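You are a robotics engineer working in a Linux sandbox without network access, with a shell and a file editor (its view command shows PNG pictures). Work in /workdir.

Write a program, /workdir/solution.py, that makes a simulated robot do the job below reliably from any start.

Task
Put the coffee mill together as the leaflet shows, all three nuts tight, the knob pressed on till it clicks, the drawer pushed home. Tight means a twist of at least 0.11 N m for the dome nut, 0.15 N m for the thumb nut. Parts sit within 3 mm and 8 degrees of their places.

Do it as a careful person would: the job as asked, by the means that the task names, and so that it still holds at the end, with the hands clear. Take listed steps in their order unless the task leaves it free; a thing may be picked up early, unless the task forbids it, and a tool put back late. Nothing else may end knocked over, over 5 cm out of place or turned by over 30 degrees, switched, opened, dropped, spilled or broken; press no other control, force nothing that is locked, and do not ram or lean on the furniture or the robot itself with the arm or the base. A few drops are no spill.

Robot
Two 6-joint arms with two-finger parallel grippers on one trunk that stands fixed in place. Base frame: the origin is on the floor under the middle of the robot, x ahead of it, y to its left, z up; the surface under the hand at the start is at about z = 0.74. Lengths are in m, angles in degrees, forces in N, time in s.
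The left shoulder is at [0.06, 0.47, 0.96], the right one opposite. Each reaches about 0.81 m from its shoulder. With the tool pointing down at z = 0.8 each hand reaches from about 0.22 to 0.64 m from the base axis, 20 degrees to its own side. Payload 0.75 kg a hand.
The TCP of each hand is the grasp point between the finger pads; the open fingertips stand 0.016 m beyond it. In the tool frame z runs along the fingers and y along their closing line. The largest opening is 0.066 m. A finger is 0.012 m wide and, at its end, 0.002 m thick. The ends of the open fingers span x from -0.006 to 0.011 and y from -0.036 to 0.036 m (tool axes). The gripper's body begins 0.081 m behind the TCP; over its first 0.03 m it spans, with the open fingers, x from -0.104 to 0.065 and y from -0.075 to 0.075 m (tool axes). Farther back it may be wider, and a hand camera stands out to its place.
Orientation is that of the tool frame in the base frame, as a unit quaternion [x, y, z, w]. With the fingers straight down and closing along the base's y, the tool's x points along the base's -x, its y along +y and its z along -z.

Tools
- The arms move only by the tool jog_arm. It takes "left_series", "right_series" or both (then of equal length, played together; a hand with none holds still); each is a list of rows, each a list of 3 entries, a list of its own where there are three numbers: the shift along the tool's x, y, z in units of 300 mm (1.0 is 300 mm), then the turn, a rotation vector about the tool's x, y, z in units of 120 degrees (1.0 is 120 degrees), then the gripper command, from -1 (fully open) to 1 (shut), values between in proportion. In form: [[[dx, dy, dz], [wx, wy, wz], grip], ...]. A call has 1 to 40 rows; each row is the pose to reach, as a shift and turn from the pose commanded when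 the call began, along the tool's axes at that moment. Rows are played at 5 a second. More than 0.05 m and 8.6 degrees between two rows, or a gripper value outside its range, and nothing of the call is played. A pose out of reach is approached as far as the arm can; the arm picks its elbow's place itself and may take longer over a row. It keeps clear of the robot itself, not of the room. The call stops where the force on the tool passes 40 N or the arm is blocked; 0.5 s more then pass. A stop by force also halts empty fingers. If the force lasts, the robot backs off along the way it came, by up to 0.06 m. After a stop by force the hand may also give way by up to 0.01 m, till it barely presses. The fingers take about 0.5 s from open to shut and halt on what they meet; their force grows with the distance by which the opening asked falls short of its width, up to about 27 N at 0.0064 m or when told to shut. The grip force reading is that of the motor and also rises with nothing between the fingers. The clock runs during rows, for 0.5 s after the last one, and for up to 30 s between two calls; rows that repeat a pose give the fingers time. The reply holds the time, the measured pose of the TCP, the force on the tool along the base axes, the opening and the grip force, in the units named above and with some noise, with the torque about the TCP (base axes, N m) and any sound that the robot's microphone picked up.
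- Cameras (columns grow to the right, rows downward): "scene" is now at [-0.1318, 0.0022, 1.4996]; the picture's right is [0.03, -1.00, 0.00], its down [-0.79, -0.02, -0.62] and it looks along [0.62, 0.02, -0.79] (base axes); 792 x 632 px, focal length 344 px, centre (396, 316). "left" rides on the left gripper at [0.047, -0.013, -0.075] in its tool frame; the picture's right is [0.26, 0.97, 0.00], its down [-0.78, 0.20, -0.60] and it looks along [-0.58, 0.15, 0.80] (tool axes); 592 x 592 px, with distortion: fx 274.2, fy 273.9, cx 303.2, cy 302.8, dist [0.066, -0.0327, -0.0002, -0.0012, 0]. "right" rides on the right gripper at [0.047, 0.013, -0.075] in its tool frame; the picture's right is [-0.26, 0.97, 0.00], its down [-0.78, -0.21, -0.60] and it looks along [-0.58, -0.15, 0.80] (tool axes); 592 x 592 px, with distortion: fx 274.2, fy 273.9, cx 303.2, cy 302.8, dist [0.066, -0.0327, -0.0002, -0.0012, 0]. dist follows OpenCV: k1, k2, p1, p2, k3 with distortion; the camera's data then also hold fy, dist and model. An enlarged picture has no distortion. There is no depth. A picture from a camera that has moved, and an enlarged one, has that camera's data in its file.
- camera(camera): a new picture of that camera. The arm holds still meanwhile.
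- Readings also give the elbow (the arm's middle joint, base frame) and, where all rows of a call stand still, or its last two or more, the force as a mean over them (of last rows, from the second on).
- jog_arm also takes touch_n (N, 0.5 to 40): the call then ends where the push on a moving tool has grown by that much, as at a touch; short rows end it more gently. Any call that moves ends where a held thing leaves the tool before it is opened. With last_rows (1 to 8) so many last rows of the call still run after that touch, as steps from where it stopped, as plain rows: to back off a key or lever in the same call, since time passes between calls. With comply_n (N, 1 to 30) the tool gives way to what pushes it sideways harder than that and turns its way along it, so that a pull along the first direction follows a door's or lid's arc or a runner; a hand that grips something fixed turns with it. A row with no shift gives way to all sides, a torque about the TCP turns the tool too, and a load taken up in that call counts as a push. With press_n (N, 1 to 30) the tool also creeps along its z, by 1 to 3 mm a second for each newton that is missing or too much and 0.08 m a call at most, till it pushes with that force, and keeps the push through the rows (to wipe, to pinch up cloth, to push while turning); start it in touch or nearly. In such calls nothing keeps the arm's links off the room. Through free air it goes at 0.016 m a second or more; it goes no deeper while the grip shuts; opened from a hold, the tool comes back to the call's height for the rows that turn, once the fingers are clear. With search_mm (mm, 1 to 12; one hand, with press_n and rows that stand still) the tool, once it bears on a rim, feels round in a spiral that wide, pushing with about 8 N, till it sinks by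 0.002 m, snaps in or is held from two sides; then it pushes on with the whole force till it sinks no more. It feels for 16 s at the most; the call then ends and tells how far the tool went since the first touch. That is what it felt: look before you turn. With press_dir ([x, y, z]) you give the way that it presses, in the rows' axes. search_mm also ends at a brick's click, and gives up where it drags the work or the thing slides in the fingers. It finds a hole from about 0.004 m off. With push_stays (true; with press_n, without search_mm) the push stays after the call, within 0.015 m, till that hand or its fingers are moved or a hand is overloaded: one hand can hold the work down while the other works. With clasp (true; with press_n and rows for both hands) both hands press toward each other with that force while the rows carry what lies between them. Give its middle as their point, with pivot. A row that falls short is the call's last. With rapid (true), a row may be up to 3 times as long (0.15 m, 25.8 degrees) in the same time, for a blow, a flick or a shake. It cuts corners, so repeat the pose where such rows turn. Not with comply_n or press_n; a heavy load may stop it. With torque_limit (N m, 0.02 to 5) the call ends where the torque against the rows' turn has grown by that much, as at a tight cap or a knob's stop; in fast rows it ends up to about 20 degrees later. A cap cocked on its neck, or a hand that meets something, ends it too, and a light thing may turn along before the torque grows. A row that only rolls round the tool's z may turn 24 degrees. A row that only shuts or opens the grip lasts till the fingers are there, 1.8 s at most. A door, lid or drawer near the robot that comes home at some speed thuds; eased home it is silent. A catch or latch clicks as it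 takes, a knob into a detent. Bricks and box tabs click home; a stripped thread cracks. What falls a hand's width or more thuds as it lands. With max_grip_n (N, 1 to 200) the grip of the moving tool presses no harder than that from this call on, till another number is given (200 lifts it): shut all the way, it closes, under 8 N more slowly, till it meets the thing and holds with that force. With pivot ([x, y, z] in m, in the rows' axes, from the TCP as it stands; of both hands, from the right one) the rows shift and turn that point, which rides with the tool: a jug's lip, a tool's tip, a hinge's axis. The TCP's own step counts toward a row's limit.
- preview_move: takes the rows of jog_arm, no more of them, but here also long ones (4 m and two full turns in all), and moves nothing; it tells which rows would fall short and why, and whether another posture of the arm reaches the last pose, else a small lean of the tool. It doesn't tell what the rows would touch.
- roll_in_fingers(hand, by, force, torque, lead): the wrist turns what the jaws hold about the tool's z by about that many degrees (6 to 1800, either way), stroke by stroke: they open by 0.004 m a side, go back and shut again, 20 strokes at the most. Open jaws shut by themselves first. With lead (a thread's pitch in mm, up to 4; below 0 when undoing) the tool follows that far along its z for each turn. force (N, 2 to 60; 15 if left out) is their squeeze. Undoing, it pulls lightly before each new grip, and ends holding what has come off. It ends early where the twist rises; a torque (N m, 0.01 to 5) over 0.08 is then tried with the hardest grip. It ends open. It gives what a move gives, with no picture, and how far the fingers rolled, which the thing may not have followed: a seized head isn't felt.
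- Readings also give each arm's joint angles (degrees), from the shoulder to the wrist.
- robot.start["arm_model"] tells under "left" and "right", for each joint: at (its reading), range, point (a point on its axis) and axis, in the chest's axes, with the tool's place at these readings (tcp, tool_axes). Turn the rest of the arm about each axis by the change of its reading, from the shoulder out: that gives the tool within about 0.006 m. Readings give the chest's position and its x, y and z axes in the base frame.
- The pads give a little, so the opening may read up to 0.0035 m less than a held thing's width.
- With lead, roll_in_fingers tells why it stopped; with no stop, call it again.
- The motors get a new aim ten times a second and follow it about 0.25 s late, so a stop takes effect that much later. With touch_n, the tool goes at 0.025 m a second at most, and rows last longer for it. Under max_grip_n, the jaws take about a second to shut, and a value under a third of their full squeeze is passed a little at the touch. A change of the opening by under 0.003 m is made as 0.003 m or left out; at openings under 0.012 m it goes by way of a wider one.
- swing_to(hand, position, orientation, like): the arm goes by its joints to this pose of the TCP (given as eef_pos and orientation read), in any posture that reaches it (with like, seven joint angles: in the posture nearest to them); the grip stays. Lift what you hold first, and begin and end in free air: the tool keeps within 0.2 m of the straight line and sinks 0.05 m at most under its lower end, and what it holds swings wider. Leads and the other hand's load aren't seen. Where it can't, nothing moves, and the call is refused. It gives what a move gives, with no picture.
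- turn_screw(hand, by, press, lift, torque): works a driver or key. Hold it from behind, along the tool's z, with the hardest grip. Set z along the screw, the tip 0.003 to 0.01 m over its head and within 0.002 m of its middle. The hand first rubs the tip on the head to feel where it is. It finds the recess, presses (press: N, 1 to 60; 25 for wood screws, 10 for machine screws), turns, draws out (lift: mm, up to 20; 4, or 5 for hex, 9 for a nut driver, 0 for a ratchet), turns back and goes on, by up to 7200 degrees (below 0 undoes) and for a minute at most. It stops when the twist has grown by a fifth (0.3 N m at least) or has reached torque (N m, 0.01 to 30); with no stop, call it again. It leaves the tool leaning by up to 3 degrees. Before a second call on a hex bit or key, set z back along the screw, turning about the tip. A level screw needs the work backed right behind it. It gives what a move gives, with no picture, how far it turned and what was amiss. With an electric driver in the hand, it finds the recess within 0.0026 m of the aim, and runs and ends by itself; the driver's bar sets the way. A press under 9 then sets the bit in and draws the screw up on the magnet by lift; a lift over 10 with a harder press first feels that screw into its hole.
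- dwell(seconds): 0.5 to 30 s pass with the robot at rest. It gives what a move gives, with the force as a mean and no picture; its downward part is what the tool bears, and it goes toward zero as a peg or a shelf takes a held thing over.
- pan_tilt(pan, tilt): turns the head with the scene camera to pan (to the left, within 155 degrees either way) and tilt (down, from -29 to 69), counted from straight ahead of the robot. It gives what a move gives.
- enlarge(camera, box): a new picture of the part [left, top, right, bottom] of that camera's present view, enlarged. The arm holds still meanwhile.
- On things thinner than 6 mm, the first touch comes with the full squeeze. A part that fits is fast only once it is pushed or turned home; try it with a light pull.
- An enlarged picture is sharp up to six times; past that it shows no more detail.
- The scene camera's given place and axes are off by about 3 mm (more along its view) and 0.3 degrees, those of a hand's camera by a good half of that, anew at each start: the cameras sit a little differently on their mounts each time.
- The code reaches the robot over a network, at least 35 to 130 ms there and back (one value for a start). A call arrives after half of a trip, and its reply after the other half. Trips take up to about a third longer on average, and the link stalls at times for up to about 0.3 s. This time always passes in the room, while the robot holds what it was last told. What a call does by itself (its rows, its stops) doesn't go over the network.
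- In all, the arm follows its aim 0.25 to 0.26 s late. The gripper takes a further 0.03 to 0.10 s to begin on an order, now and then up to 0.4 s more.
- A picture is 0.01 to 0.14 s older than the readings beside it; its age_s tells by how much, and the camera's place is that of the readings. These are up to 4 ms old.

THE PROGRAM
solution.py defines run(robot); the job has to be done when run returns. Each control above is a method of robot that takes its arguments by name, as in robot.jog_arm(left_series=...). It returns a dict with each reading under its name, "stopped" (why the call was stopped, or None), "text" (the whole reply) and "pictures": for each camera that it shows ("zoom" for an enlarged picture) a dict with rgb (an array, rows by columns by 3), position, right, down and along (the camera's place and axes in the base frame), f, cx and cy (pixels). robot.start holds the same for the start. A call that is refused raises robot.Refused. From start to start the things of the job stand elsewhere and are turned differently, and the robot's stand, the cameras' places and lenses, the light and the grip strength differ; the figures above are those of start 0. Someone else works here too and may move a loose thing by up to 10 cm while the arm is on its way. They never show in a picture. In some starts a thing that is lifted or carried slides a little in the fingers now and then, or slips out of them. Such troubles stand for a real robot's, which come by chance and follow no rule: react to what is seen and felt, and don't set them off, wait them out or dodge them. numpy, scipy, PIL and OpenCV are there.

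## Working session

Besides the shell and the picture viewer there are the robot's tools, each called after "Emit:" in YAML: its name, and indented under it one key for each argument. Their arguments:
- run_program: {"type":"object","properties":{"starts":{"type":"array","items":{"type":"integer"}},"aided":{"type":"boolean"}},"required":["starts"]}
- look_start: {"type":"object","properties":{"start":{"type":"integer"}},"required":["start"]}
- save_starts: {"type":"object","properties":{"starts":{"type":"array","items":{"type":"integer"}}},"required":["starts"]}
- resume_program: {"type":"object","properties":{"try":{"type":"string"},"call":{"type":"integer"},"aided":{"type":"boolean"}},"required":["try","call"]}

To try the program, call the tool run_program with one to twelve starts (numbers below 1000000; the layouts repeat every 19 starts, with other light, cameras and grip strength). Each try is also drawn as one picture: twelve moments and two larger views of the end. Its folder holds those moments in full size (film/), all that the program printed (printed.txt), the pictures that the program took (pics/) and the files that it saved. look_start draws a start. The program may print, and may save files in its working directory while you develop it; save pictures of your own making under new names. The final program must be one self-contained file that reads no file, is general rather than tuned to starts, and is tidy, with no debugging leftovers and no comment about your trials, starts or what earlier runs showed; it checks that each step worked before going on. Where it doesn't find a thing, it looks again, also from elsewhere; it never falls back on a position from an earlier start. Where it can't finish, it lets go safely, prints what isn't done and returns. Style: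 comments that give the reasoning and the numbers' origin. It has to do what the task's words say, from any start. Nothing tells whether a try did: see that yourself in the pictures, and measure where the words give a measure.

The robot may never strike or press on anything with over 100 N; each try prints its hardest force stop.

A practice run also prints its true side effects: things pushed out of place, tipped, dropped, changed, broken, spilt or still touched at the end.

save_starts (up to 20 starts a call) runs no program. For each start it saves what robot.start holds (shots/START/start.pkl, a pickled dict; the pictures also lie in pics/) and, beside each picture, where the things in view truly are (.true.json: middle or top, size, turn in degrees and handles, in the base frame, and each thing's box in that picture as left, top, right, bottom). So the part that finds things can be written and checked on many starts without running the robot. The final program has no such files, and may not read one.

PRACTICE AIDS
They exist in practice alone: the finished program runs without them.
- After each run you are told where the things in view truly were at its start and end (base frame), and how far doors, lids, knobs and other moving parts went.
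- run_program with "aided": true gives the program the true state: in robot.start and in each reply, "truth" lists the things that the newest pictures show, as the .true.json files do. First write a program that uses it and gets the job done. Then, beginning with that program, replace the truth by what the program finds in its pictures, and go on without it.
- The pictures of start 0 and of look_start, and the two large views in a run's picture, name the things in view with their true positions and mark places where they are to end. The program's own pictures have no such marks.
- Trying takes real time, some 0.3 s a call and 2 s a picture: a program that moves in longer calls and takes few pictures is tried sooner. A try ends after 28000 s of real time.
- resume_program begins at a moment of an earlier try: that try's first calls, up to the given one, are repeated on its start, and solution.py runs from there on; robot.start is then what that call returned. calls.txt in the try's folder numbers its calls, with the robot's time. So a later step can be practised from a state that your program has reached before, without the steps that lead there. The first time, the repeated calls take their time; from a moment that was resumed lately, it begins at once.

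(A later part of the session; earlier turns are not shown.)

```bash
cd /workdir; cat src/a_geom.py src/b_shape.py src/d_parts.py
```

```text
from collections import namedtuple
from copy import copy
from functools import partial
from itertools import combinations, product

import cv2
import numpy as np
from scipy.optimize import least_squares
from scipy.spatial import ConvexHull, KDTree
from scipy.spatial.transform import Rotation

MM = 0.001
DEG = np.pi / 180
UP = np.array([0.0, 0.0, 1.0])
TABLE = 0.74  # the height of the work surface, as the task gives it


class Trouble(Exception):
    """A step went wrong in a way that another look and another try may mend."""


# ---------------------------------------------------------------- geometry

def rot(vector):
    """Rotation matrix of a rotation vector."""
    return cv2.Rodrigues(np.asarray(vector, float))[0]


def rotvec(matrix):
    return Rotation.from_matrix(matrix[:3, :3]).as_rotvec()


def about(axis, angles):
    """Rotation matrices about the axis with that number, for any array of angles."""
    i, j = (axis + 1) % 3, (axis + 2) % 3
    out = np.zeros(np.shape(angles) + (3, 3))
    out[..., axis, axis] = 1
    out[..., i, i] = out[..., j, j] = np.cos(angles)
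    out[..., j, i] = np.sin(angles)
    out[..., i, j] = -out[..., j, i]
    return out


def pose(rotation=None, position=(0, 0, 0)):
    out = np.eye(4)
    if rotation is not None:
        out[:3, :3] = rotation[:3, :3]
    out[:3, 3] = position
    return out


def shift(x=0.0, y=0.0, z=0.0):
    return pose(None, (x, y, z))


def spin(x=0.0, y=0.0, z=0.0):
    return pose(rot((x, y, z)))


def standing(x, y, z, yaw=0.0):
    return pose(rot((0, 0, yaw)), (x, y, z))


def inv(p):
    return pose(p[:3, :3].T, -p[:3, :3].T @ p[:3, 3])


def carry(p, points):
    return np.asarray(points) @ p[:3, :3].T + p[:3, 3]


def nudged(p, six, pivot=None):
    """The pose shifted, and turned about the pivot or its own origin, along the outer axes."""
    turn = rot(six[3:6])
    pivot = p[:3, 3] if pivot is None else pivot
    return pose(turn @ p[:3, :3], turn @ (p[:3, 3] - pivot) + pivot + six[:3])


def offset(a, b):
    """The six numbers that nudge pose a into pose b."""
    return np.r_[b[:3, 3] - a[:3, 3], rotvec(b[:3, :3] @ a[:3, :3].T)]


def between(a, b, count):
    """Evenly spaced poses after a, up to b."""
    step = offset(a, b) / count
    return [nudged(a, step * (k + 1)) for k in range(count)]


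def twins(p, period):
    """The poses that come to the same for a thing with that period about its z; 0 is for a round one."""
    return [p @ spin(z=angle) for angle in np.arange(0, 2 * np.pi - 1e-6, period or 15 * DEG)]


def norm(v):
    return float(np.linalg.norm(v))


def unit(v):
    return np.asarray(v, float) / max(norm(v), 1e-12)


def wrap(angle, period=2 * np.pi):
    return (angle + period / 2) % period - period / 2


def yaw_of(p):
    return float(np.arctan2(p[1, 0] - p[0, 1], p[0, 0] + p[1, 1]))


def lean_of(p):
    """Angle between a pose's z axis and the outer one."""
    return np.arccos(np.clip(p[..., 2, 2], -1, 1))


def upright(p):
    return lean_of(p) < 30 * DEG


# ---------------------------------------------------------------- shapes

class Shape:
    """Model of a thing: the edges that a camera sees, and convex solids that tell what it hides
    and what it would bump into. The builders take millimetres; everything is kept in metres."""

    def __init__(self, step=0.5):
        self.step = step
        self.points, self.tangents = np.zeros((0, 3)), np.zeros((0, 3))
        self.frusta, self.solids, self.lumps = [], [], []
        self.corners, self.skin = np.zeros((0, 3)), np.zeros((0, 3))

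    def _add(self, points, tangents):
        self.points = np.vstack([self.points, points * MM])
        self.tangents = np.vstack([self.tangents, tangents])
        return self

    def line(self, a, b):
        a, b = np.array(a, float), np.array(b, float)
        n = max(2, int(norm(b - a) / self.step))
        t = (np.arange(n)[:, None] + 0.5) / n
        return self._add(a + t * (b - a), np.tile(unit(b - a), (n, 1)))

    def loop(self, *corners):
        for a, b in zip(corners, corners[1:] + corners[:1]):
            self.line(a, b)
        return self

    def rectangle(self, x0, x1, y0, y1, z):
        return self.loop((x0, y0, z), (x1, y0, z), (x1, y1, z), (x0, y1, z))

    def circle(self, radius, z, at=(0, 0)):
        a = np.linspace(0, 2 * np.pi, max(16, int(2 * np.pi * radius / self.step)), endpoint=False)
        ring = np.c_[at[0] + radius * np.cos(a), at[1] + radius * np.sin(a), np.full_like(a, z)]
        return self._add(ring, np.c_[-np.sin(a), np.cos(a), 0 * a])

    def solid(self, corners):
        corners = np.array(corners, float) * MM
        hull = ConvexHull(corners)
        self.solids.append(np.unique(hull.equations.round(6), axis=0))
        self.lumps.append(corners)
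        self.corners = np.vstack([self.corners, corners])
        self.low, self.high = self.corners.min(0), self.corners.max(0)
        self.middle = (self.low + self.high) / 2
        self.radius = np.linalg.norm(self.corners - self.middle, axis=1).max()
        # Points 6 mm apart on all edges are dense enough not to miss the 8 mm shaft.
        edges = {pair for face in hull.simplices for pair in combinations(sorted(face), 2)}
        skin = np.vstack([self.skin, *(np.linspace(corners[a], corners[b], int(norm(corners[a] - corners[b]) / 0.006) + 2)
                                       for a, b in edges)])
        self.skin = skin[np.unique((skin / 0.003).round(), axis=0, return_index=True)[1]]
        return self

    def block(self, x0, x1, y0, y1, z0, z1):
        return self.solid(list(product((x0, x1), (y0, y1), (z0, z1))))

    def box(self, x0, x1, y0, y1, z0, z1):
        self.rectangle(x0, x1, y0, y1, z0).rectangle(x0, x1, y0, y1, z1)
        for x, y in product((x0, x1), (y0, y1)):
            self.line((x, y, z0), (x, y, z1))
        return self.block(x0, x1, y0, y1, z0, z1)

    def drum(self, r0, z0, r1, z1, at=(0, 0), rims=(True, True), wall=None):
        """A cylinder or a cut cone about a line along z; hollow if it has a wall."""
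        for radius, z, drawn in ((r0, z0, rims[0]), (r1, z1, rims[1])):
            if drawn:
                self.circle(radius, z, at)
        self.frusta.append(np.array([r0, z0, r1, z1, *at]) * MM)
        angles = np.linspace(0, 2 * np.pi, 17)
        for sector in zip(angles, angles[1:]) if wall else [angles[1:]]:
            self.solid([(at[0] + (r - inset) * np.cos(a), at[1] + (r - inset) * np.sin(a), z)
                        for r, z in ((r0, z0), (r1, z1)) for a in sector for inset in {0, wall or 0}])
        return self

    def outline(self, eye):
        """Points and tangents of the edges, with the flanks of round parts as seen from eye."""
        points, tangents = [self.points], [self.tangents]
        for r0, z0, r1, z1, x, y in self.frusta:
            dx, dy = eye[0] - x, eye[1] - y
            cosine = (r0 + (r1 - r0) * (eye[2] - z0) / (z1 - z0)) / max(np.hypot(dx, dy), 1e-9)
            if abs(cosine) < 1:
                n = max(2, int((z1 - z0) / (self.step * MM)))
                t = (np.arange(n)[:, None] + 0.5) / n
                for a in np.arctan2(dy, dx) + np.array([-1, 1]) * np.arccos(cosine):
                    low = np.array([x + r0 * np.cos(a), y + r0 * np.sin(a), z0])
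                    high = np.array([x + r1 * np.cos(a), y + r1 * np.sin(a), z1])
                    points.append(low + t * (high - low))
                    tangents.append(np.tile(unit(high - low), (n, 1)))
        return np.vstack(points), np.vstack(tangents)

    def hides(self, eye, points, margin=-0.15 * MM):
        """Which points lie behind one of the solids, grown by margin, as seen from eye."""
        rays = points - eye
        nearest = np.clip(rays @ (self.middle - eye) / (rays ** 2).sum(1), 0, 1)[:, None] * rays + eye
        unsure = np.flatnonzero(np.linalg.norm(nearest - self.middle, axis=1) < self.radius + abs(margin))
        hidden = np.zeros(len(points), bool)
        for planes in self.solids if len(unsure) else []:
            rate = rays[unsure] @ planes[:, :3].T
            t = (margin - planes[:, :3] @ eye - planes[:, 3]) / np.where(np.abs(rate) < 1e-12, 1e-12, rate)
            enter, leave = np.where(rate < 0, t, 0).max(1), np.where(rate > -1e-12, t, 1).min(1)
            hidden[unsure] |= enter < np.minimum(leave, 1)
        return hidden

    def distance(self, points, enough):
        """How far the nearest of the points is from the solids, up to enough; below 0 inside."""
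        points = points[((points > self.low - max(enough, 0)) & (points < self.high + max(enough, 0))).all(1)]
        if not len(points):
            return enough
        return min(enough, *((points @ planes[:, :3].T + planes[:, 3]).max(1).min() for planes in self.solids))


def gap_between(pieces, others, enough):
    """The least distance between two lists of (shape, pose), up to enough."""
    least = enough
    for (a, at), (b, bt) in product(pieces, others):
        if norm(carry(at, a.middle) - carry(bt, b.middle)) < a.radius + b.radius + least:
            least = b.distance(carry(inv(bt) @ at, a.skin), least)
            least = a.distance(carry(inv(at) @ bt, b.skin), least)
    return least


# ---------------------------------------------------------------- the parts and the hand
# All sizes were measured by fitting these models to close pictures. Each part's origin is the
# middle of its underside as it sits in the mill.

def case_shape():
    """x runs along the studs; the drawer's opening faces -y."""
    s = Shape(1.5).rectangle(-86, 86, -66, 66, 80).rectangle(-86, 86, -66, 66, 72.5)
    s.rectangle(-23.6, 23.6, -23.6, 23.6, 80).rectangle(-16, 16, -16, 16, 72).circle(10.3, 72.3)
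    s.rectangle(-87.6, 87.6, -67.4, 67.4, 6.5).block(-87.6, 87.6, -67.4, 67.4, 0, 6.5)
    s.loop((-29, -62, 8), (-29, -62, 45), (29, -62, 45), (29, -62, 8)).block(-82, 82, -62, 62, 6.5, 72)
    for side in (-1, 1):
        s.block(23.6 * side, 86 * side, -66, 66, 72.5, 80).block(-25, 25, 23.6 * side, 66 * side, 72.5, 80)
        s.drum(3, 80, 3, 92, (70 * side, 0), (True, False)).circle(2.1, 93, (70 * side, 0))
        s.line((82 * side, -62, 8), (82 * side, -62, 72)).line((82 * side, 62, 8), (82 * side, 62, 72))
    return s


def cone_shape():
    s = Shape(0.7).drum(4, 0, 4, 12, rims=(True, False)).drum(13.9, 14.8, 6.85, 32.2).drum(3.95, 32.2, 3.95, 92.6)
    return s.block(-2.7, 2.7, -2.7, 2.7, 92.6, 102.7).drum(2.5, 103, 2.5, 111, rims=(False, False)).circle(1.6, 112)


def square_shape():
    """The square on the cone burr's shaft. Only the crank cares how it is turned."""
    s = Shape(0.3)
    for a, b in product((-1, 1), repeat=2):
        s.line((2.8 * a, 0, 103), (2.8 * a, 2.4 * b, 103)).line((0, 2.8 * a, 103), (2.4 * b, 2.8 * a, 103))
        s.line((2.65 * a, 2.65 * b, 93.5), (2.65 * a, 2.65 * b, 102))
        s.line((2.8 * a, 0, 92.6), (2.8 * a, 2.4 * b, 92.6)).line((0, 2.8 * a, 92.6), (2.4 * b, 2.8 * a, 92.6))
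    return s.block(-2.7, 2.7, -2.7, 2.7, 92.6, 102.7).solid([(x, y, z) for x, y in product((-1.8, 1.8), repeat=2) for z in (103, 112)])


def hopper_shape():
    """x runs along the ears, y along the bridge that carries the middle ring."""
    s = Shape(1.0).drum(25, 0, 25, 14, rims=(True, False)).drum(25, 14, 41, 38, rims=(False, True), wall=3.5)
    s.circle(37.5, 38).drum(11, 29, 11, 38, rims=(False, True)).circle(7.7, 38)
    for a, b in product((-1, 1), repeat=2):
        s.line((3.2 * a, 11 * b, 38), (3.2 * a, 36 * b, 38))
        s.line((24 * a, 10.5 * b, 3), (81 * a, 10.5 * b, 3)).line((24 * a, 10.5 * b, 0), (81 * a, 10.5 * b, 0))
        s.line((81 * a, 0, 3), (81 * a, 10.5 * b, 3))
    s.circle(4, 3, (70, 0)).circle(4, 3, (-70, 0))
    return s.block(-81, 81, -10.5, 10.5, 0, 3).block(-3.2, 3.2, -36, 36, 33, 38)


def crank_shape():
    """x runs from the hub to the pin."""
    s = Shape(0.7).box(-8.8, 8.8, -8.8, 8.8, 0, 10).rectangle(-3.5, 3.5, -3.5, 3.5, 10)
    s.box(8.8, 65, -5.3, 5.3, 0, 8).drum(8.7, 0, 8.7, 10, (72, 0))
    return s.drum(3.3, 10, 3.3, 23.5, (72, 0), (True, False)).circle(2.4, 25, (72, 0))


def drawer_shape():
    """The origin is under the back of the front panel; the box runs along +y."""
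    s = Shape(1.0).box(-28.3, 28.3, 0, 86.5, 0, 33).rectangle(-24.3, 24.3, 0, 82.5, 33)
    return s.box(-33, 33, -7.4, 0, 0, 40).block(-9, 9, -25, -7.4, 11, 29)


def knob_shape():
    s = Shape().drum(11, 0, 11, 14.4).drum(11, 14.4, 13.5, 18.8, rims=(False, True))
    return s.drum(13.5, 18.8, 14, 29, rims=(False, True)).drum(14, 29, 9, 34, rims=(False, True))


def finger_shape():
    """The finger on the tool's +y side, with y counted from its pad."""
    s = Shape(1.0).line((7.3, 0, 15.6), (-0.9, -0.1, 15.3)).line((-0.9, -0.1, 15.3), (-24.8, 6.5, -50.5))
    s.line((8.2, 3.2, 15.5), (16.4, 19.7, -24))
    s.solid([*product((-6, 11), (0, 3), (16,)), *product((-16, 17), (1, 20), (-24,)),
             *product((-27, 25), (6, 27), (-58,))])
    return s.block(-27, 25, 2, 30, -81, -58)


SQUARE = square_shape()
OPENING = Shape(1.5).line((-29, -62, 9), (-29, -62, 45)).line((-29, -62, 45), (29, -62, 45)).line((29, -62, 45), (29, -62, 9))
FINGER = finger_shape()
# The gripper's body as the task gives it, the hand camera before it and the wrist behind it.
HAND = Shape().block(-104, 65, -75, 75, -111, -81).block(32, 66, -28, 28, -81, -61).block(-104, 50, -50, 50, -230, -111)
FOREARM = Shape().block(-35, 35, -35, 35, -30, 310)  # from the elbow along z
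PAD = np.array([2, 0, 11]) * MM  # the middle of the fingers' last centimetre
TIPS = np.array([2, 0, 16]) * MM

ALL_ROUND = range(0, 360, 15)
TILTS = (-30, -15, 0, 10, 20, 30, 40, 48)  # beyond 48 degrees the gripper's body meets the table
Grip = namedtuple("Grip", "tool width")


def grips(site, width, turns=ALL_ROUND, tilts=TILTS, pad=PAD):
    """Tool poses in a part's frame that put the pads on both sides of site (mm). The closing line is
    level: along y, turned about z. The fingers point down, tilted about that line. With the usual
    tilts the site is raised, so that the fingertips stay as high as they are when upright."""
    found = []
    for turn, tilt in product(turns, tilts):
        tool = spin(z=turn * DEG) @ spin(y=np.pi - tilt * DEG) @ shift(*-pad)
        dip = -carry(tool, FINGER.corners)[:, 2].min() - 5 * MM if tilts is TILTS else 0
        found.append(Grip(shift(*np.array(site) * MM + dip * UP) @ tool, width * MM))
    return found


class Kind:
    """A sort of thing. period is the turn about z after which it is the same again, 0 if it is round.
    mark = (colour, radius, point) names a patch of colour by which it is first spotted. leans are the
    turns about y, from upright, in which it can rest on the table. holds are its grips when it stands
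    upright, lying_holds those when it does not."""

    def __init__(self, name, shape, period, mark, holds=(), leans=(0,), lying_holds=()):
        self.name, self.shape, self.period = name, shape, period * DEG
        self.colour, self.patch, self.mark = mark[0], mark[1] * MM, np.array(mark[2]) * MM
        self.grips, self.lying_grips = holds, lying_holds
        rests = [spin(y=lean * DEG) for lean in leans]
        self.rests = [shift(z=-carry(rest, shape.corners)[:, 2].min()) @ rest for rest in rests]

    def grips_at(self, p):
        return self.grips if upright(p) else self.lying_grips or self.grips


def all_sides(height, width):
    """Grips for a part that lies on its side or on its head, with the closing line along its y."""
    return grips((0, 0, height), width, (0, 180), range(-180, 180, 10))


# The case is held between the wall of its recess and the long edge of its top.
CASE = Kind("case", case_shape(), 360, ("brown", 45, (0, 0, 80)),
            [grip for y in (-44.8, 44.8) for grip in grips((0, y, 79), 42.4, (0, 180))])
CONE = Kind("cone burr", cone_shape(), 0, ("dull", 10, (0, 0, 20)),
            grips((0, 0, 50), 7.9, tilts=range(-60, 91, 10)), (0, 96.5), all_sides(50, 7.9))
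RING = Kind("ring burr", Shape(0.7).box(-23, 23, -23, 23, 0, 8).drum(20, 8, 20, 22).circle(16.4, 22), 90,
            ("grey", 20, (0, 0, 14)), grips((0, 0, 16), 40), (0, 102, 180), all_sides(4, 46))
HOPPER = Kind("hopper", hopper_shape(), 180, ("brown", 30, (0, 0, 25)),
              grips((0, 0, 34), 22, (60, 75, 90, 105, 120, 240, 255, 270, 285, 300)))
# A nut is turned about the tool's z, so it has to be held on that axis.
ON_AXIS = PAD * [0, 1, 1]
THUMB_NUT = Kind("thumb nut", Shape().drum(7.2, 0, 7.2, 8, rims=(True, False)).drum(10.45, 8, 10.45, 22).circle(4.1, 22), 0,
                 ("brass", 8, (0, 0, 17)), grips((0, 0, 16), 20.9, pad=ON_AXIS), (0, 90, 180), all_sides(14, 20.9))
BUSH = Kind("bush", Shape().drum(6.9, 0, 6.9, 9, rims=(True, False)).drum(11, 9, 11, 18).circle(5.05, 18), 0,
            ("brass", 8, (0, 0, 15)), grips((0, 0, 15), 22), (0, 90, 180), all_sides(13, 22))
SPRING = Kind("spring", Shape().drum(7.4, 0.8, 7.4, 14.2).circle(4.5, 14.2), 0,
              ("grey", 6, (0, 0, 9)), grips((0, 0, 9), 14.8), (0, 90), all_sides(8, 14.8))
COLLAR = Kind("collar", Shape().drum(15.7, 0, 15.7, 9).circle(5, 9), 0, ("black", 12, (0, 0, 6)), grips((0, 0, 7), 31.4))
CRANK = Kind("crank", crank_shape(), 360, ("black", 25, (36, 0, 5)), grips((0, 0, 7), 17.6, (0, 180)))
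DOME_NUT = Kind("dome nut", Shape().drum(12, 0, 12, 9.5).drum(12, 9.5, 11, 13, rims=(False, True)).block(-4, 4, -4, 4, 13, 15),
                0, ("grey", 9, (0, 0, 13)), grips((0, 0, 7.5), 24, pad=ON_AXIS), (0, 90, 180), all_sides(6, 24))
KNOB = Kind("knob", knob_shape(), 0, ("red", 12, (0, 0, 19)), grips((0, 0, 25), 27.8), (0, 82, 180), all_sides(24, 27.8))
DRAWER = Kind("drawer", drawer_shape(), 360, ("brown", 16, (0, -4, 33)),
              grips((0, 24, 25), 56.6, (90, 270)) + grips((0, -3.7, 35), 7.4, (0, 180)))
# What only stands in the way: the block that the parts came on, with its pegs, and the leaflet on its stand.
BLOCK = Kind("parts block", Shape(1.5).box(-70, 70, -24, 24, 0, 14).block(-60, 60, -5, 5, 14, 24), 180, ("grey", 35, (0, 0, 14)))
LEAFLET = Kind("leaflet", Shape(4).loop((-210, -97, 1), (210, -97, 1), (210, 44, 263), (-210, 44, 263))
               .solid([(x, *yz) for x in (-210, 210) for yz in ((-97, 0), (44, 263), (96, 0))]), 360, ("grey", 110, (0, -25, 130)))
```

```bash
cd /workdir; cat src/e_arm.py
```

```text
# ---------------------------------------------------------------- arms

class Linkage:
    """Kinematics of one arm: waist, shoulder, elbow and a ball wrist (roll, pitch, roll)."""

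    JOINTS = [0, 1, 3, 4, 5, 6]  # the third of the seven readings is a dummy

    def __init__(self, model, chest):
        at = np.array(model["at"]) * DEG
        points = np.array(model["point"]) + chest
        self.shoulder = points[1]
        self.upper = norm(points[3] - points[1])
        self.fore = norm(points[5] - points[3])
        self.hand = norm(np.array(model["tcp"]) + chest - points[5])
        # The upper arm is cranked forward by this angle.
        self.crank = np.arctan2(norm((points[3] - points[1])[:2]), (points[3] - points[1])[2]) - at[1]
        # The left arm counts its turning joints the other way round.
        way = np.sign(model["axis"][0][2])
        self.signs = np.array([way, 1, 1, way, 1, way])
        self.limits = np.array(model["range"])[self.JOINTS].T * DEG

    def frames(self, q):
        """Poses of the forearm, from the elbow along z, and of the tool."""
        q = q * self.signs
        waist = rot((0, 0, q[0]))
        elbow = self.shoulder + waist @ rot((0, q[1] + self.crank, 0))[:, 2] * self.upper
        fore = waist @ rot((0, q[1] + q[2], 0))
        tool = fore @ rot((0, 0, q[3])) @ rot((0, q[4], 0)) @ rot((0, 0, q[5]))
        return pose(fore, elbow), pose(tool, elbow + fore[:, 2] * self.fore + tool[:, 2] * self.hand)

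    def forward(self, q):
        return self.frames(q)[1]

    def inverse(self, tools):
        """Joint angles for any array of tool poses, elbow up and forearm least rolled; NaN out of reach."""
        x, y, z = np.moveaxis(tools[..., :3, 3] - tools[..., :3, 2] * self.hand - self.shoulder, -1, 0)
        span = np.sqrt(x * x + y * y + z * z)
        span = np.where((span > 0.1) & (span < self.upper + self.fore), span, np.nan)
        lift = np.arccos((self.upper ** 2 + span ** 2 - self.fore ** 2) / (2 * self.upper * span))
        elbow = np.arccos((span ** 2 - self.upper ** 2 - self.fore ** 2) / (2 * self.upper * self.fore)) + self.crank
        waist, shoulder = np.arctan2(y, x), np.arctan2(np.hypot(x, y), z) - lift - self.crank
        rest = about(1, -shoulder - elbow) @ about(2, -waist) @ tools[..., :3, :3]
        roll = wrap(np.arctan2(rest[..., 1, 2], rest[..., 0, 2]), np.pi)
        rest = about(2, -roll) @ rest
        pitch, turn = np.arctan2(rest[..., 0, 2], rest[..., 2, 2]), np.arctan2(rest[..., 1, 0], rest[..., 1, 1])
        return np.stack([waist, shoulder, elbow, roll, pitch, turn], -1) * self.signs

    def margin(self, q):
        """How far the posture is from the joints' ends, a stretched elbow and a straight wrist. Near a
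        straight wrist the robot may choose the posture with the forearm turned over."""
        ends = np.minimum(q - self.limits[0], self.limits[1] - q).min(-1) - DEG
        return np.min([ends, q[..., 2] - self.crank - 6 * DEG, q[..., 4] - 12 * DEG, 85 * DEG - abs(q[..., 3])], 0)


class Arm:
    """One arm. pose and posture are the true ones, as far as the calibration knows them."""

    ROW_SHIFT, ROW_TURN = 0.045, 8 * DEG  # just under the robot's limits for one row
    OPEN = 0.066
    SHOULDER = np.array([0, -1, 0, 0, 0, 0])  # the change of posture that raises the whole arm
    # How far the command has to lead each joint before it follows, backward and forward
    # (measured by stepping each joint). The shoulder also sags under the arm's weight.
    STICKING = np.array([[-0.12, -2.0, -0.6, -0.15, -0.3, -0.15], [0.12, -0.35, 0.05, 0.1, 0.1, 0.15]]) * DEG
    FIRM = 8  # N; in a free descent the joints' friction alone reads as 4 to 7 N
    parent = None

    def __init__(self, robot, side):
        start = robot.start
        self.robot, self.side = robot, side
        self.links = Linkage(start["arm_model"][side], np.array(start["chest position"]))
        self.zero = np.zeros(6)  # true joint angles less the read ones
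        self.heard = ""  # what the robot has replied lately, sounds included
        self.note(start)
        self.command, self.opening = self.read.copy(), self.OPEN
        self.lens = Picture(start["pictures"][side])
        self.given_mount = inv(self.read) @ self.lens.given
        self.mount = self.fit_mount(self.lens)

    def fit_mount(self, picture):
        """The camera's true place on the hand, from the fingers' edges. It is given about 2 mm off."""
        spread = np.array([2 * MM] * 3 + [0.17 * DEG] * 3)
        sights = [Sight(picture, FINGER, lambda x, at=at: inv(nudged(self.given_mount, x)) @ at, solid=False)
                  for _, at in self.pieces(np.eye(4), self.gap)[:2]]
        return nudged(self.given_mount, refine(sights, search(sights, np.zeros(6), np.diag(spread)), spread)[0])

    def note(self, reply):
        side = self.side
        self.joints = np.array(reply[side + "_joint angles"])[Linkage.JOINTS] * DEG
        self.gap, self.force = reply[side + "_finger_gap"], np.array(reply[side + "_wrist_force"])
        self.torque = np.array(reply[side + "_torque"])
        self.heard += reply["text"]
        self.settle(pose(Rotation.from_quat(reply[side + "_orientation"]).as_matrix(), reply[side + "_eef_pos"]))

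    def settle(self, read):
        self.read = read
        self.pose = self.local = self.corrected(read, self.joints, self.zero)
        # The pose is given more finely than the joint angles.
        exact, rough = self.links.inverse(self.pose), self.joints + self.zero
        self.posture = exact if np.abs(exact - rough).max() < DEG else rough

    def corrected(self, read, joints, zero):
        return self.links.forward(joints + zero) @ inv(self.links.forward(joints)) @ read

    @staticmethod
    def pieces(tool, gap):
        """The fingers and the hand, as (shape, pose)."""
        return [(FINGER, tool @ np.diag([1, side, 1, 1]) @ shift(y=gap / 2)) for side in (1, -1)] + [(HAND, tool)]

    def body(self, q, gap):
        """The same with the forearm, in a posture."""
        forearm, tool = self.links.frames(q)
        return self.pieces(tool, gap) + [(FOREARM, forearm)]

    def strain(self, tools):
        """How awkward each tool pose is; infinite out of reach. The arm errs most along the line from
        its shoulder, the more the farther it is stretched, so the jaws had best close across that line."""
        q = self.links.inverse(tools) - self.zero
        bend, margin = q[..., 2] - self.links.crank, self.links.margin(q)
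        strain = (np.maximum(50 * DEG - bend, 0) / (25 * DEG)) ** 2 + (q[..., 3] / (50 * DEG)) ** 2 \
            + (np.maximum(35 * DEG - q[..., 4], 0) / (20 * DEG)) ** 2 + (q[..., 5] / (110 * DEG)) ** 2
        return np.where(margin > DEG, strain + (np.maximum(10 * DEG - margin, 0) / (4 * DEG)) ** 2, np.inf)

    def reach(self, tool):
        q = self.links.inverse(tool)
        if not self.links.margin(q - self.zero) > 0:
            raise Trouble(f"the {self.side} hand cannot reach there")
        return q

    # -------- moves

    def jog(self, commands, openings, **options):
        """Play commanded poses, each with its opening of the jaws. Tells whether all were played."""
        moves = [inv(self.command) @ command for command in commands]
        rows = [[(m[:3, 3] / 0.3).round(7).tolist(), (rotvec(m) / (120 * DEG)).round(7).tolist(),
                 float(np.clip(1 - 2 * opening / self.OPEN, -1, 1))] for m, opening in zip(moves, openings)]
        reply = self.robot.jog_arm(**{self.side + "_series": rows}, **options)
        self.note(reply)
        self.command, self.opening = commands[-1], openings[-1]
        self.twist = -self.torque @ self.pose[:3, 2]
        if reply["stopped"] or "out of reach" in reply["text"]:
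            self.hold()
            return False
        return True

    def play(self, commands, **options):
        """The same for any number of poses, with rows added where a step is too long."""
        poses = []
        for goal in commands:
            last = poses[-1] if poses else self.command
            step = offset(last, goal)
            poses += between(last, goal, int(max(norm(step[:3]) / self.ROW_SHIFT, norm(step[3:]) / self.ROW_TURN)) + 1)
        return all(self.jog(poses[first:first + 40], [self.opening] * 40, **options) for first in range(0, len(poses), 40))

    def press(self, way, force, **options):
        """Push along way with a force for a moment, then ease off."""
        self.jog([self.command] * 6, [self.opening] * 6, press_n=force, press_dir=(way @ self.command[:3, :3]).tolist(), **options)
        self.hold()

    def aim(self, command):
        """A short step to a commanded pose. It scatters by 0.1 mm where a jogged row scatters by 0.4 mm."""
        self.command = command
        try:
            reply = self.robot.swing_to(
                hand=self.side, position=command[:3, 3].tolist(), like=np.insert(self.links.inverse(command) / DEG, 2, 0).tolist(),
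                orientation=Rotation.from_matrix(command[:3, :3]).as_quat().tolist())
        except self.robot.Refused as refusal:
            raise Trouble(f"the {self.side} arm refuses a step ({refusal})") from None
        self.note(reply)
        return not reply["stopped"]

    def at_ease(self, q):
        """The command under which the arm stays in a posture and presses on nothing."""
        return self.links.forward(q - self.zero + self.STICKING.mean(0))

    def hold(self):
        """Rest where the arm is. This also makes the command known again after a stop."""
        self.aim(self.at_ease(self.posture))

    def follow(self, postures, speed=0.2):
        """Pass through the postures, setting off and arriving gently: the soft joints would swing."""
        postures = np.array([self.posture, *postures])
        poses = [self.links.forward(q) for q in postures]
        steps = [offset(a, b) for a, b in zip(poses, poses[1:])]
        # A turn of one radian takes as long as 0.28 m of way.
        length = np.r_[0, np.cumsum([max(norm(s[:3]), 0.28 * norm(s[3:]), 1e-6) for s in steps])]
        rows = int(length[-1] / speed * 5) + 4
        pace = np.minimum(np.minimum(np.arange(rows) + 0.5, rows - np.arange(rows) - 0.5), 3.5)
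        marks = np.r_[0, np.cumsum(pace)] / pace.sum() * length[-1]
        path = np.array([np.interp(marks, length, joint) for joint in postures.T]).T
        change = np.diff(path, axis=0)
        share = np.minimum(np.abs(change) / np.abs(change).max(1, keepdims=True).clip(1e-9) * 5, 1)
        lead = np.where(change > 0, self.STICKING[1], self.STICKING[0]) * share
        if not self.play([self.links.forward(q) for q in path[1:] + lead - self.zero]):
            raise Trouble(f"the {self.side} arm was stopped on its way")

    def line(self, goal, speed=0.1):
        """Go straight to a tool pose, or as far toward it as the arm reaches."""
        postures = self.links.inverse(np.array(between(self.pose, goal, 12)))
        self.follow(postures[np.cumprod(self.links.margin(postures - self.zero) > 0) > 0], speed)

    def rise(self, height):
        self.line(shift(z=height) @ self.pose)

    def set_opening(self, opening):
        self.opening = min(opening, self.OPEN)
        self.play([self.command])

    def push(self, way):
        """How far the command is ahead of the tool along way: friction, and what the tool presses on."""
        return (self.command[:3, 3] - self.read[:3, 3]) @ way

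    def miss(self, goal, point):
        """What is missing for a point of the tool to be where it is at the goal."""
        return carry(goal, point) - carry(self.pose, point)

    def step(self, move, turn, point):
        """A short step of a point of the tool. A joint that turns back first sticks. The shoulder sticks
        for up to 2 degrees, so it waits instead, and the wrist makes up for it by a slight tilt. The waist
        sticks for 0.1 degrees either way, which is added."""
        here, changes = self.links.forward(self.posture), self.posture + 1e-4 * np.eye(6)
        rates = np.array([offset(here @ shift(*point), self.links.forward(q) @ shift(*point)) for q in changes]).T / 1e-4
        # 0.1 mm off the place counts as much as 0.5 degrees of tilt.
        weights = np.repeat([1 / (0.1 * MM), 1 / (0.5 * DEG)], 3)
        rates, wanted = rates * weights[:, None], np.r_[move, turn] * weights
        change = np.linalg.solve(rates, wanted)
        if change[1] < 0 and move[2] < -0.5 * MM:
            change = np.linalg.lstsq(rates * (1 + self.SHOULDER), wanted, rcond=None)[0]
        command, way = self.links.inverse(self.command), np.sign(change[0])
        slack = max(0.08 * DEG - way * (command - self.links.inverse(self.read))[0], 0)
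        change[0] += way * slack * min(abs(change[0]) / (0.03 * DEG), 1)
        return self.aim(self.links.forward(command + change))

    def creep(self, goal, point=PAD, way=-UP, fine=18 * MM, pace=2 * MM, gain=0.5, exact=np.inf):
        """Bring a point of the tool to its place at the goal along way, and tell how far short it stopped.

        The arm is only exact while it keeps going one way in even steps, so the last, fine part of the
        way goes at that pace. Each step mends a share (gain) of the sideways miss. On the last 3 mm the
        steps shorten while that miss is more than exact."""
        lefts, lead = [], self.links.inverse(self.command) - self.links.inverse(self.read)
        if way[2] < -0.5 and lead[1] < -1.1 * DEG:
            # The shoulder would stick till its command has come round.
            self.aim(self.links.forward(self.links.inverse(self.command) + self.SHOULDER * (lead[1] + 0.7 * DEG)))
        for _ in range(80):
            miss = self.miss(goal, point)
            left = miss @ way
            across, turn = miss - left * way, offset(self.pose, goal)[3:]
            print('   creep', (miss / MM).round(1), (offset(self.pose, goal)[3:] / DEG).round(1), 'lead', (self.command[:3, 3] - self.read[:3, 3]) / MM, 'f', self.force)  # dev
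            waiting = left < 3 * MM and norm(across) > exact and left > -MM
            if left < 0.4 * pace and not waiting:
                break
            lefts.append((left, self.push(way)))
            # Something is in the way when the command runs ahead while the tool stands still.
            if self.force @ -way > self.FIRM and any(
                    old - left < 1.2 * MM and lefts[-1][1] - push > 2.5 * MM for old, push in lefts[-5:]):
                break
            if left > fine + 6 * MM:
                move = way * min(left - fine, 18 * MM) + 0.9 * across
                pivot = self.command[:3, 3] + self.pose[:3, :3] @ point
                moved = self.play(between(self.command, nudged(self.command, np.r_[move, 0.8 * turn], pivot), 2))
            else:
                moved = self.step(way * (0.6 * MM if waiting else pace) + gain * across, 0.8 * gain * turn, point)
            if not moved:
                self.hold()
                break
        return self.miss(goal, point) @ way
```

```bash
cd /workdir; cat src/f_bench.py
```

```text
# ---------------------------------------------------------------- what the robot knows

class Thing:
    """A thing on the table, in a hand or in the mill. local is its pose in its parent's frame."""

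    def __init__(self, kind, local=None):
        self.kind, self.local, self.parent = kind, local, None

    @property
    def pose(self):
        return self.local if self.parent is None else self.parent.pose @ self.local

    @property
    def piece(self):
        return self.kind.shape, self.pose

    @property
    def corners(self):
        return carry(self.pose, self.kind.shape.corners)

    def attach(self, parent):
        self.local = self.pose if parent is None else inv(parent.pose) @ self.pose
        self.parent = parent

    def rides_on(self, other):
        return self is other or self.parent is other or isinstance(self.parent, Thing) and self.parent.rides_on(other)


class Doubt:
    """How far a thing may be from where it is believed: shifts in mm and turns in degrees about
    the pivot, all in its parent's frame."""

    def __init__(self, thing, shifts, turns, pivot=None):
        self.thing, self.pivot = thing, pivot
        six = np.r_[np.ones(3) * shifts * MM, np.ones(3) * turns * DEG]
        self.axes, self.spread = np.eye(6)[six > 0], six[six > 0]

    def local(self, x):
        return nudged(self.thing.local, x @ self.axes, self.pivot)


class Bench:
    """The things and the arms: measures them, and moves the arms clear of them."""

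    # The robot's own platform overhangs the table, and a wall stands close on its right.
    PLATFORM_X, PLATFORM_Z, WALL_Y = 0.185, 0.83, -0.6

    def __init__(self, robot):
        self.robot = robot
        self.arms = [Arm(robot, side) for side in ("left", "right")]
        self.things = []
        self.scene_error = np.eye(4)  # takes the scene camera's places to the hands'
        self.facing = 0.0  # the evidence that the drawer's opening is on the side where it is believed to be

    def the(self, kind):
        return next(thing for thing in self.things if thing.kind is kind)

    def tell(self, reply):
        for arm in self.arms:
            arm.note(reply)

    @property
    def placed(self):
        return [thing for thing in self.things if thing.local is not None]

    def other(self, arm):
        return self.arms[arm is self.arms[0]]

    # -------- measuring

    def snap(self, arm, points=None):
        """A picture by the hand camera, enlarged round the points if there are any."""
        if points is None:
            picture = Picture(self.robot.camera(camera=arm.side)["pictures"][arm.side])
        else:
            pixels = arm.lens.pixels(carry(inv(arm.pose @ arm.mount), points))
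            # Enlarging by more than six shows no more detail.
            size = int(np.clip(np.ptp(pixels, axis=0).max() + 16, arm.lens.size[0] / 6, arm.lens.size[0]))
            corner = np.clip((pixels.min(0) + pixels.max(0) - size) / 2, 0, arm.lens.size - size).astype(int)
            box = [*corner.tolist(), *(corner + size).tolist()]
            picture = Picture(self.robot.enlarge(camera=arm.side, box=box)["pictures"]["zoom"])
        arm.settle(picture.given @ inv(arm.given_mount))
        other = self.other(arm)
        picture.pose, picture.fingers = arm.pose @ arm.mount, arm.pieces(arm.pose, arm.gap)[:2] + other.pieces(other.pose, other.gap)
        return picture

    def measure(self, pictures, doubts):
        """Fit the doubted things, with all that rides on them, to the pictures. Tells for each of them
        what share of its edges was found."""
        ends = np.cumsum([len(doubt.spread) for doubt in doubts])
        slots = {doubt.thing: (doubt, slice(end - len(doubt.spread), end)) for doubt, end in zip(doubts, ends)}
        spread = np.concatenate([doubt.spread for doubt in doubts])

        def where(thing, x):
            local = slots[thing][0].local(x[slots[thing][1]]) if thing in slots else thing.local
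            return local if thing.parent is None else where(thing.parent, x) @ local

        sights = {thing: [] for thing in self.placed if any(thing.rides_on(root) for root in slots)}
        for picture in pictures:
            back = inv(picture.pose)
            places = {thing: lambda x, thing=thing, back=back: back @ where(thing, x) for thing in self.placed}
            hands = [(shape, lambda x, at=back @ at: at, 0.3 * MM) for shape, at in picture.fingers]
            for thing, own in sights.items():
                screens = [(t.kind.shape, place, 0.4 * MM) for t, place in places.items() if t is not thing]
                own.append(Sight(picture, thing.kind.shape, places[thing], screens + hands))
        x = np.zeros(len(spread))
        for root, (_, slot) in slots.items():
            riders = [sight for thing, own in sights.items() if thing.rides_on(root) for sight in own]
            x = search(riders, x, np.diag(spread)[slot])
        x, _ = refine(sum(sights.values(), []), x, spread)
        self.fitted(pictures, sights, x, slots)  # dev
        for thing, (doubt, slot) in slots.items():
            thing.local = doubt.local(x[slot])
        found = {thing: np.average([s.support for s in own], weights=[len(s.points) + 1e-6 for s in own])
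                 for thing, own in sights.items()}
        if found.get(self.the(CASE), 0) > 0.6:
            self.see_opening(pictures[0])
        return found

    def sight(self, picture, shape, at, but=(), solid=True):
        """The edges that a shape at a pose would show past the hands and all things but some."""
        back = inv(picture.pose)
        screens = [(other, lambda x, there=back @ there: there, -0.5 * MM) for other, there in self.obstacles(*but) + picture.fingers]
        sight = Sight(picture, shape, lambda x: back @ at, screens, solid)
        sight.sample(NONE)
        return sight

    def hidden(self, picture, shape, at):
        bare = Sight(picture, shape, lambda x: inv(picture.pose) @ at)
        bare.sample(NONE)
        return len(self.sight(picture, shape, at).points) < 0.7 * len(bare.points) + 1

    def see_opening(self, picture):
        """The case's two long walls differ only by the opening. Weigh what the picture shows of them."""
        for sign, turn in ((1, 0), (-1, np.pi)):
            sight = self.sight(picture, OPENING, self.the(CASE).pose @ spin(z=turn), solid=False)
            self.facing += sign * len(sight.points) * (sight.likeness(NONE, 2)[0] - 0.35)
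            if len(sight.points): print('  opening', sign, len(sight.points), sight.likeness(NONE, 2)[0].round(2), round(self.facing))  # dev

    def face_case(self):
        """Turn the case's frame about if the opening has shown up on the other side."""
        case = self.the(CASE)
        if self.facing < 0:
            self.facing, case.local = -self.facing, case.local @ spin(z=np.pi)
            for thing in self.things:
                if thing.parent is case:
                    thing.local = spin(z=np.pi) @ thing.local

    def best_turn(self, picture, shape, at, period, but):
        """By how much a shape at a pose has to be turned about its z to agree best with the picture."""
        turns = np.arange(-period / 2, period / 2, 3 * DEG)
        sights = [self.sight(picture, shape, at @ spin(z=turn), but) for turn in turns]
        moves = np.array(list(product((-3, 0, 3), repeat=2)))
        scores = [len(sight.points) * (sight.likeness(NONE, 2, moves).max() - 0.3) for sight in sights]
        print('  turn', np.round(scores))  # dev
        return turns[np.argmax(scores)]

    # -------- keeping clear

    def obstacles(self, *but):
        return [thing.piece for thing in self.placed if not any(thing.rides_on(other) for other in but)]

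    def clearance(self, arm, q, gap, obstacles, enough):
        """Room round an arm with its load: to the table, and to everything else."""
        pieces = arm.body(q, gap)
        pieces += [(thing.kind.shape, arm.links.forward(q) @ thing.local) for thing in self.things if thing.parent is arm]
        x, y, z = np.vstack([carry(at, shape.corners) for shape, at in pieces]).T
        room = min(np.maximum(x - self.PLATFORM_X, z - self.PLATFORM_Z).min(), y.min() - self.WALL_Y, enough)
        return z.min() - TABLE, gap_between(pieces, obstacles, room)

    def travel(self, arm, tool, alone=True):
        """Take an arm to a tool pose by its joints, raised as far as it takes to pass over everything.
        It always ends by lowering, which leaves the shoulder ready for a descent."""
        other = self.other(arm)
        if alone:
            self.park(other)
        first, last = arm.posture, arm.reach(tool)
        obstacles = self.obstacles(arm) + other.body(other.posture, other.gap)

        def room(q):
            return min(self.clearance(arm, q, max(arm.gap, arm.opening), obstacles, 0.03))

        def leg(a, b, wanted):
            """The postures between a and b, 3 degrees apart in the main joints, if they all have that room."""
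            path = np.linspace(a, b, int(np.abs((b - a) * [1, 1, 1, 0.5, 0.5, 0.25]).max() / DEG / 3) + 2)
            return list(path) if all(room(q) > wanted for q in path[1:]) else None

        def lifts(q, wanted, least):
            """Ways up from a posture: straight where the arm reaches that, and by the shoulder alone."""
            tops = [(rise, top) for rise in (0, 0.03, 0.07, 0.12, 0.18)[least:] for top in (
                arm.links.inverse(shift(z=rise) @ arm.links.forward(q)), q + arm.SHOULDER * rise / 0.42)[:1 + (rise > 0)]]
            ways = [(rise, leg(q, top, wanted)) for rise, top in tops if arm.links.margin(top - arm.zero) > 0 or not rise]
            return [(rise, way) for rise, way in ways if way]

        # On the way across, the arm may be up to 20 mm off its path.
        ends = room(first) - 0.004, room(last) - 0.004
        for wanted in (0.025, 0.012, min(0.006, *ends)):
            ways = product(lifts(first, min(wanted, ends[0]), 0), lifts(last, min(wanted, ends[1]), 1))
            for (_, up), (_, down) in sorted(ways, key=lambda way: (way[0][0] + way[1][0]) * (1 if wanted > 0.01 else -1)):
                across = leg(up[-1], down[-1], wanted)
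                if across:
                    return arm.follow(up[1:] + across[1:-1] + down[::-1])
        raise Trouble(f"no free way for the {arm.side} arm")

    def retreat(self, arm, least=0.02):
        """Go straight up till the hand and its load are well clear of everything."""
        obstacles = self.obstacles(arm)
        for height in np.arange(least, 0.17, 0.01):
            q = arm.links.inverse(shift(z=height) @ arm.pose)
            if np.isnan(q).any() or min(self.clearance(arm, q, arm.OPEN, obstacles, 0.02)) >= 0.02:
                break
        arm.rise(height)

    @staticmethod
    def withdraw(arm):
        """Draw the fingers back along their length."""
        arm.line(arm.pose @ shift(z=-0.05), 0.06)

    @staticmethod
    def parking(arm):
        """High up beside the work, where the hand hides nothing from the scene camera."""
        return standing(0.4, 0.43 * np.sign(arm.links.shoulder[1]), TABLE + 0.31) @ spin(y=np.pi)

    def parked(self, arm):
        return norm(offset(arm.pose, self.parking(arm)) * [1, 1, 1, 0.1, 0.1, 0.1]) < 0.05

    def park(self, arm):
        if not self.parked(arm):
            self.travel(arm, self.parking(arm), alone=False)

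    def viewpoint(self, arm, point, distance, turn=0.0, tilt=20 * DEG):
        """A tool pose that points at point from a distance, with its azimuth about turn off the
        line from the shoulder and about that tilt."""
        way = point - arm.links.shoulder
        wishes = sorted(product(np.arange(-90, 91, 15) * DEG, np.arange(-20, 61, 10) * DEG),
                        key=lambda w: 0.5 * (w[0] - turn) ** 2 + (w[1] - tilt) ** 2)
        obstacles = self.obstacles(arm)
        for azimuth, lean in wishes:
            tool = standing(*point, np.arctan2(way[1], way[0]) + azimuth) @ spin(y=np.pi - lean) @ shift(z=-distance)
            if arm.strain(tool) < 2.5 and min(self.clearance(arm, arm.reach(tool), arm.OPEN, obstacles, 0.05)) > 0.04:
                return tool
        return None

    # -------- calibration

    def calibrate(self):
        """The joints read up to a few degrees wrong, by the same amount throughout. Each hand looks at
        the case from three sides; the offsets are those that make all views agree that it stands
        level on the table, near where the scene camera saw it."""
        case = self.the(CASE)
        seen, views = case.local, []
        for arm in self.arms:
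            count = 0
            for turn, tilt in ((0, 25), (45, 15), (-45, 30), (0, 10), (20, 40)):
                tool = self.viewpoint(arm, carry(case.local, [0, 0, 0.08]), 0.15, turn * DEG, tilt * DEG)
                if count == 3 or tool is None:
                    break
                self.travel(arm, tool)
                picture, before = self.snap(arm), case.local
                wrist = carry(arm.pose, [0, 0, -arm.links.hand])
                doubt = Doubt(case, 4, 1.0, carry(before, [0, 0, 0.08])) if count else Doubt(case, 6, 3, wrist)
                support = self.measure([picture], [doubt])[case]
                found, case.local = inv(arm.pose) @ case.local, before
                if support > 0.6:
                    count += 1
                    views.append((arm, arm.read, arm.joints, found))
                    case.local = self.solve_offsets(views, seen)
            if count < 2:
                raise Trouble(f"the {arm.side} camera does not make out the case")
        self.scene_error = shift(*offset(seen, case.local)[:2])
        for thing in self.placed:
            if thing is not case:
                thing.local = self.scene_error @ thing.local

    def solve_offsets(self, views, seen):
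        def case_at(x):
            return nudged(seen, np.r_[x[12:14], 0, 0, 0, x[14]])

        def errors(x):
            zeros = dict(zip(self.arms, x[:12].reshape(2, 6)))
            misses = [offset(case_at(x), arm.corrected(read, joints, zeros[arm]) @ found)
                      for arm, read, joints, found in views]
            # A view is good to about 1 mm and 0.35 degrees.
            return np.r_[x / spread, np.ravel(np.array(misses) / ([MM] * 3 + [0.35 * DEG] * 3))]

        spread = np.r_[np.tile([0.5, 0.5, 0.5, 3, 3, 3], 2) * DEG, 7 * MM, 7 * MM, DEG]
        result = least_squares(errors, np.zeros(15), x_scale=spread, loss="soft_l1", f_scale=2)
        print('calib', (result.x[:12] / DEG).round(2), (result.x[12:14] / MM).round(1), result.fun[15:].reshape(-1, 6)[-1].round(1))  # dev
        for arm, zero in zip(self.arms, result.x[:12].reshape(2, 6)):
            arm.zero = zero
            arm.settle(arm.read)
        return case_at(result.x)
```

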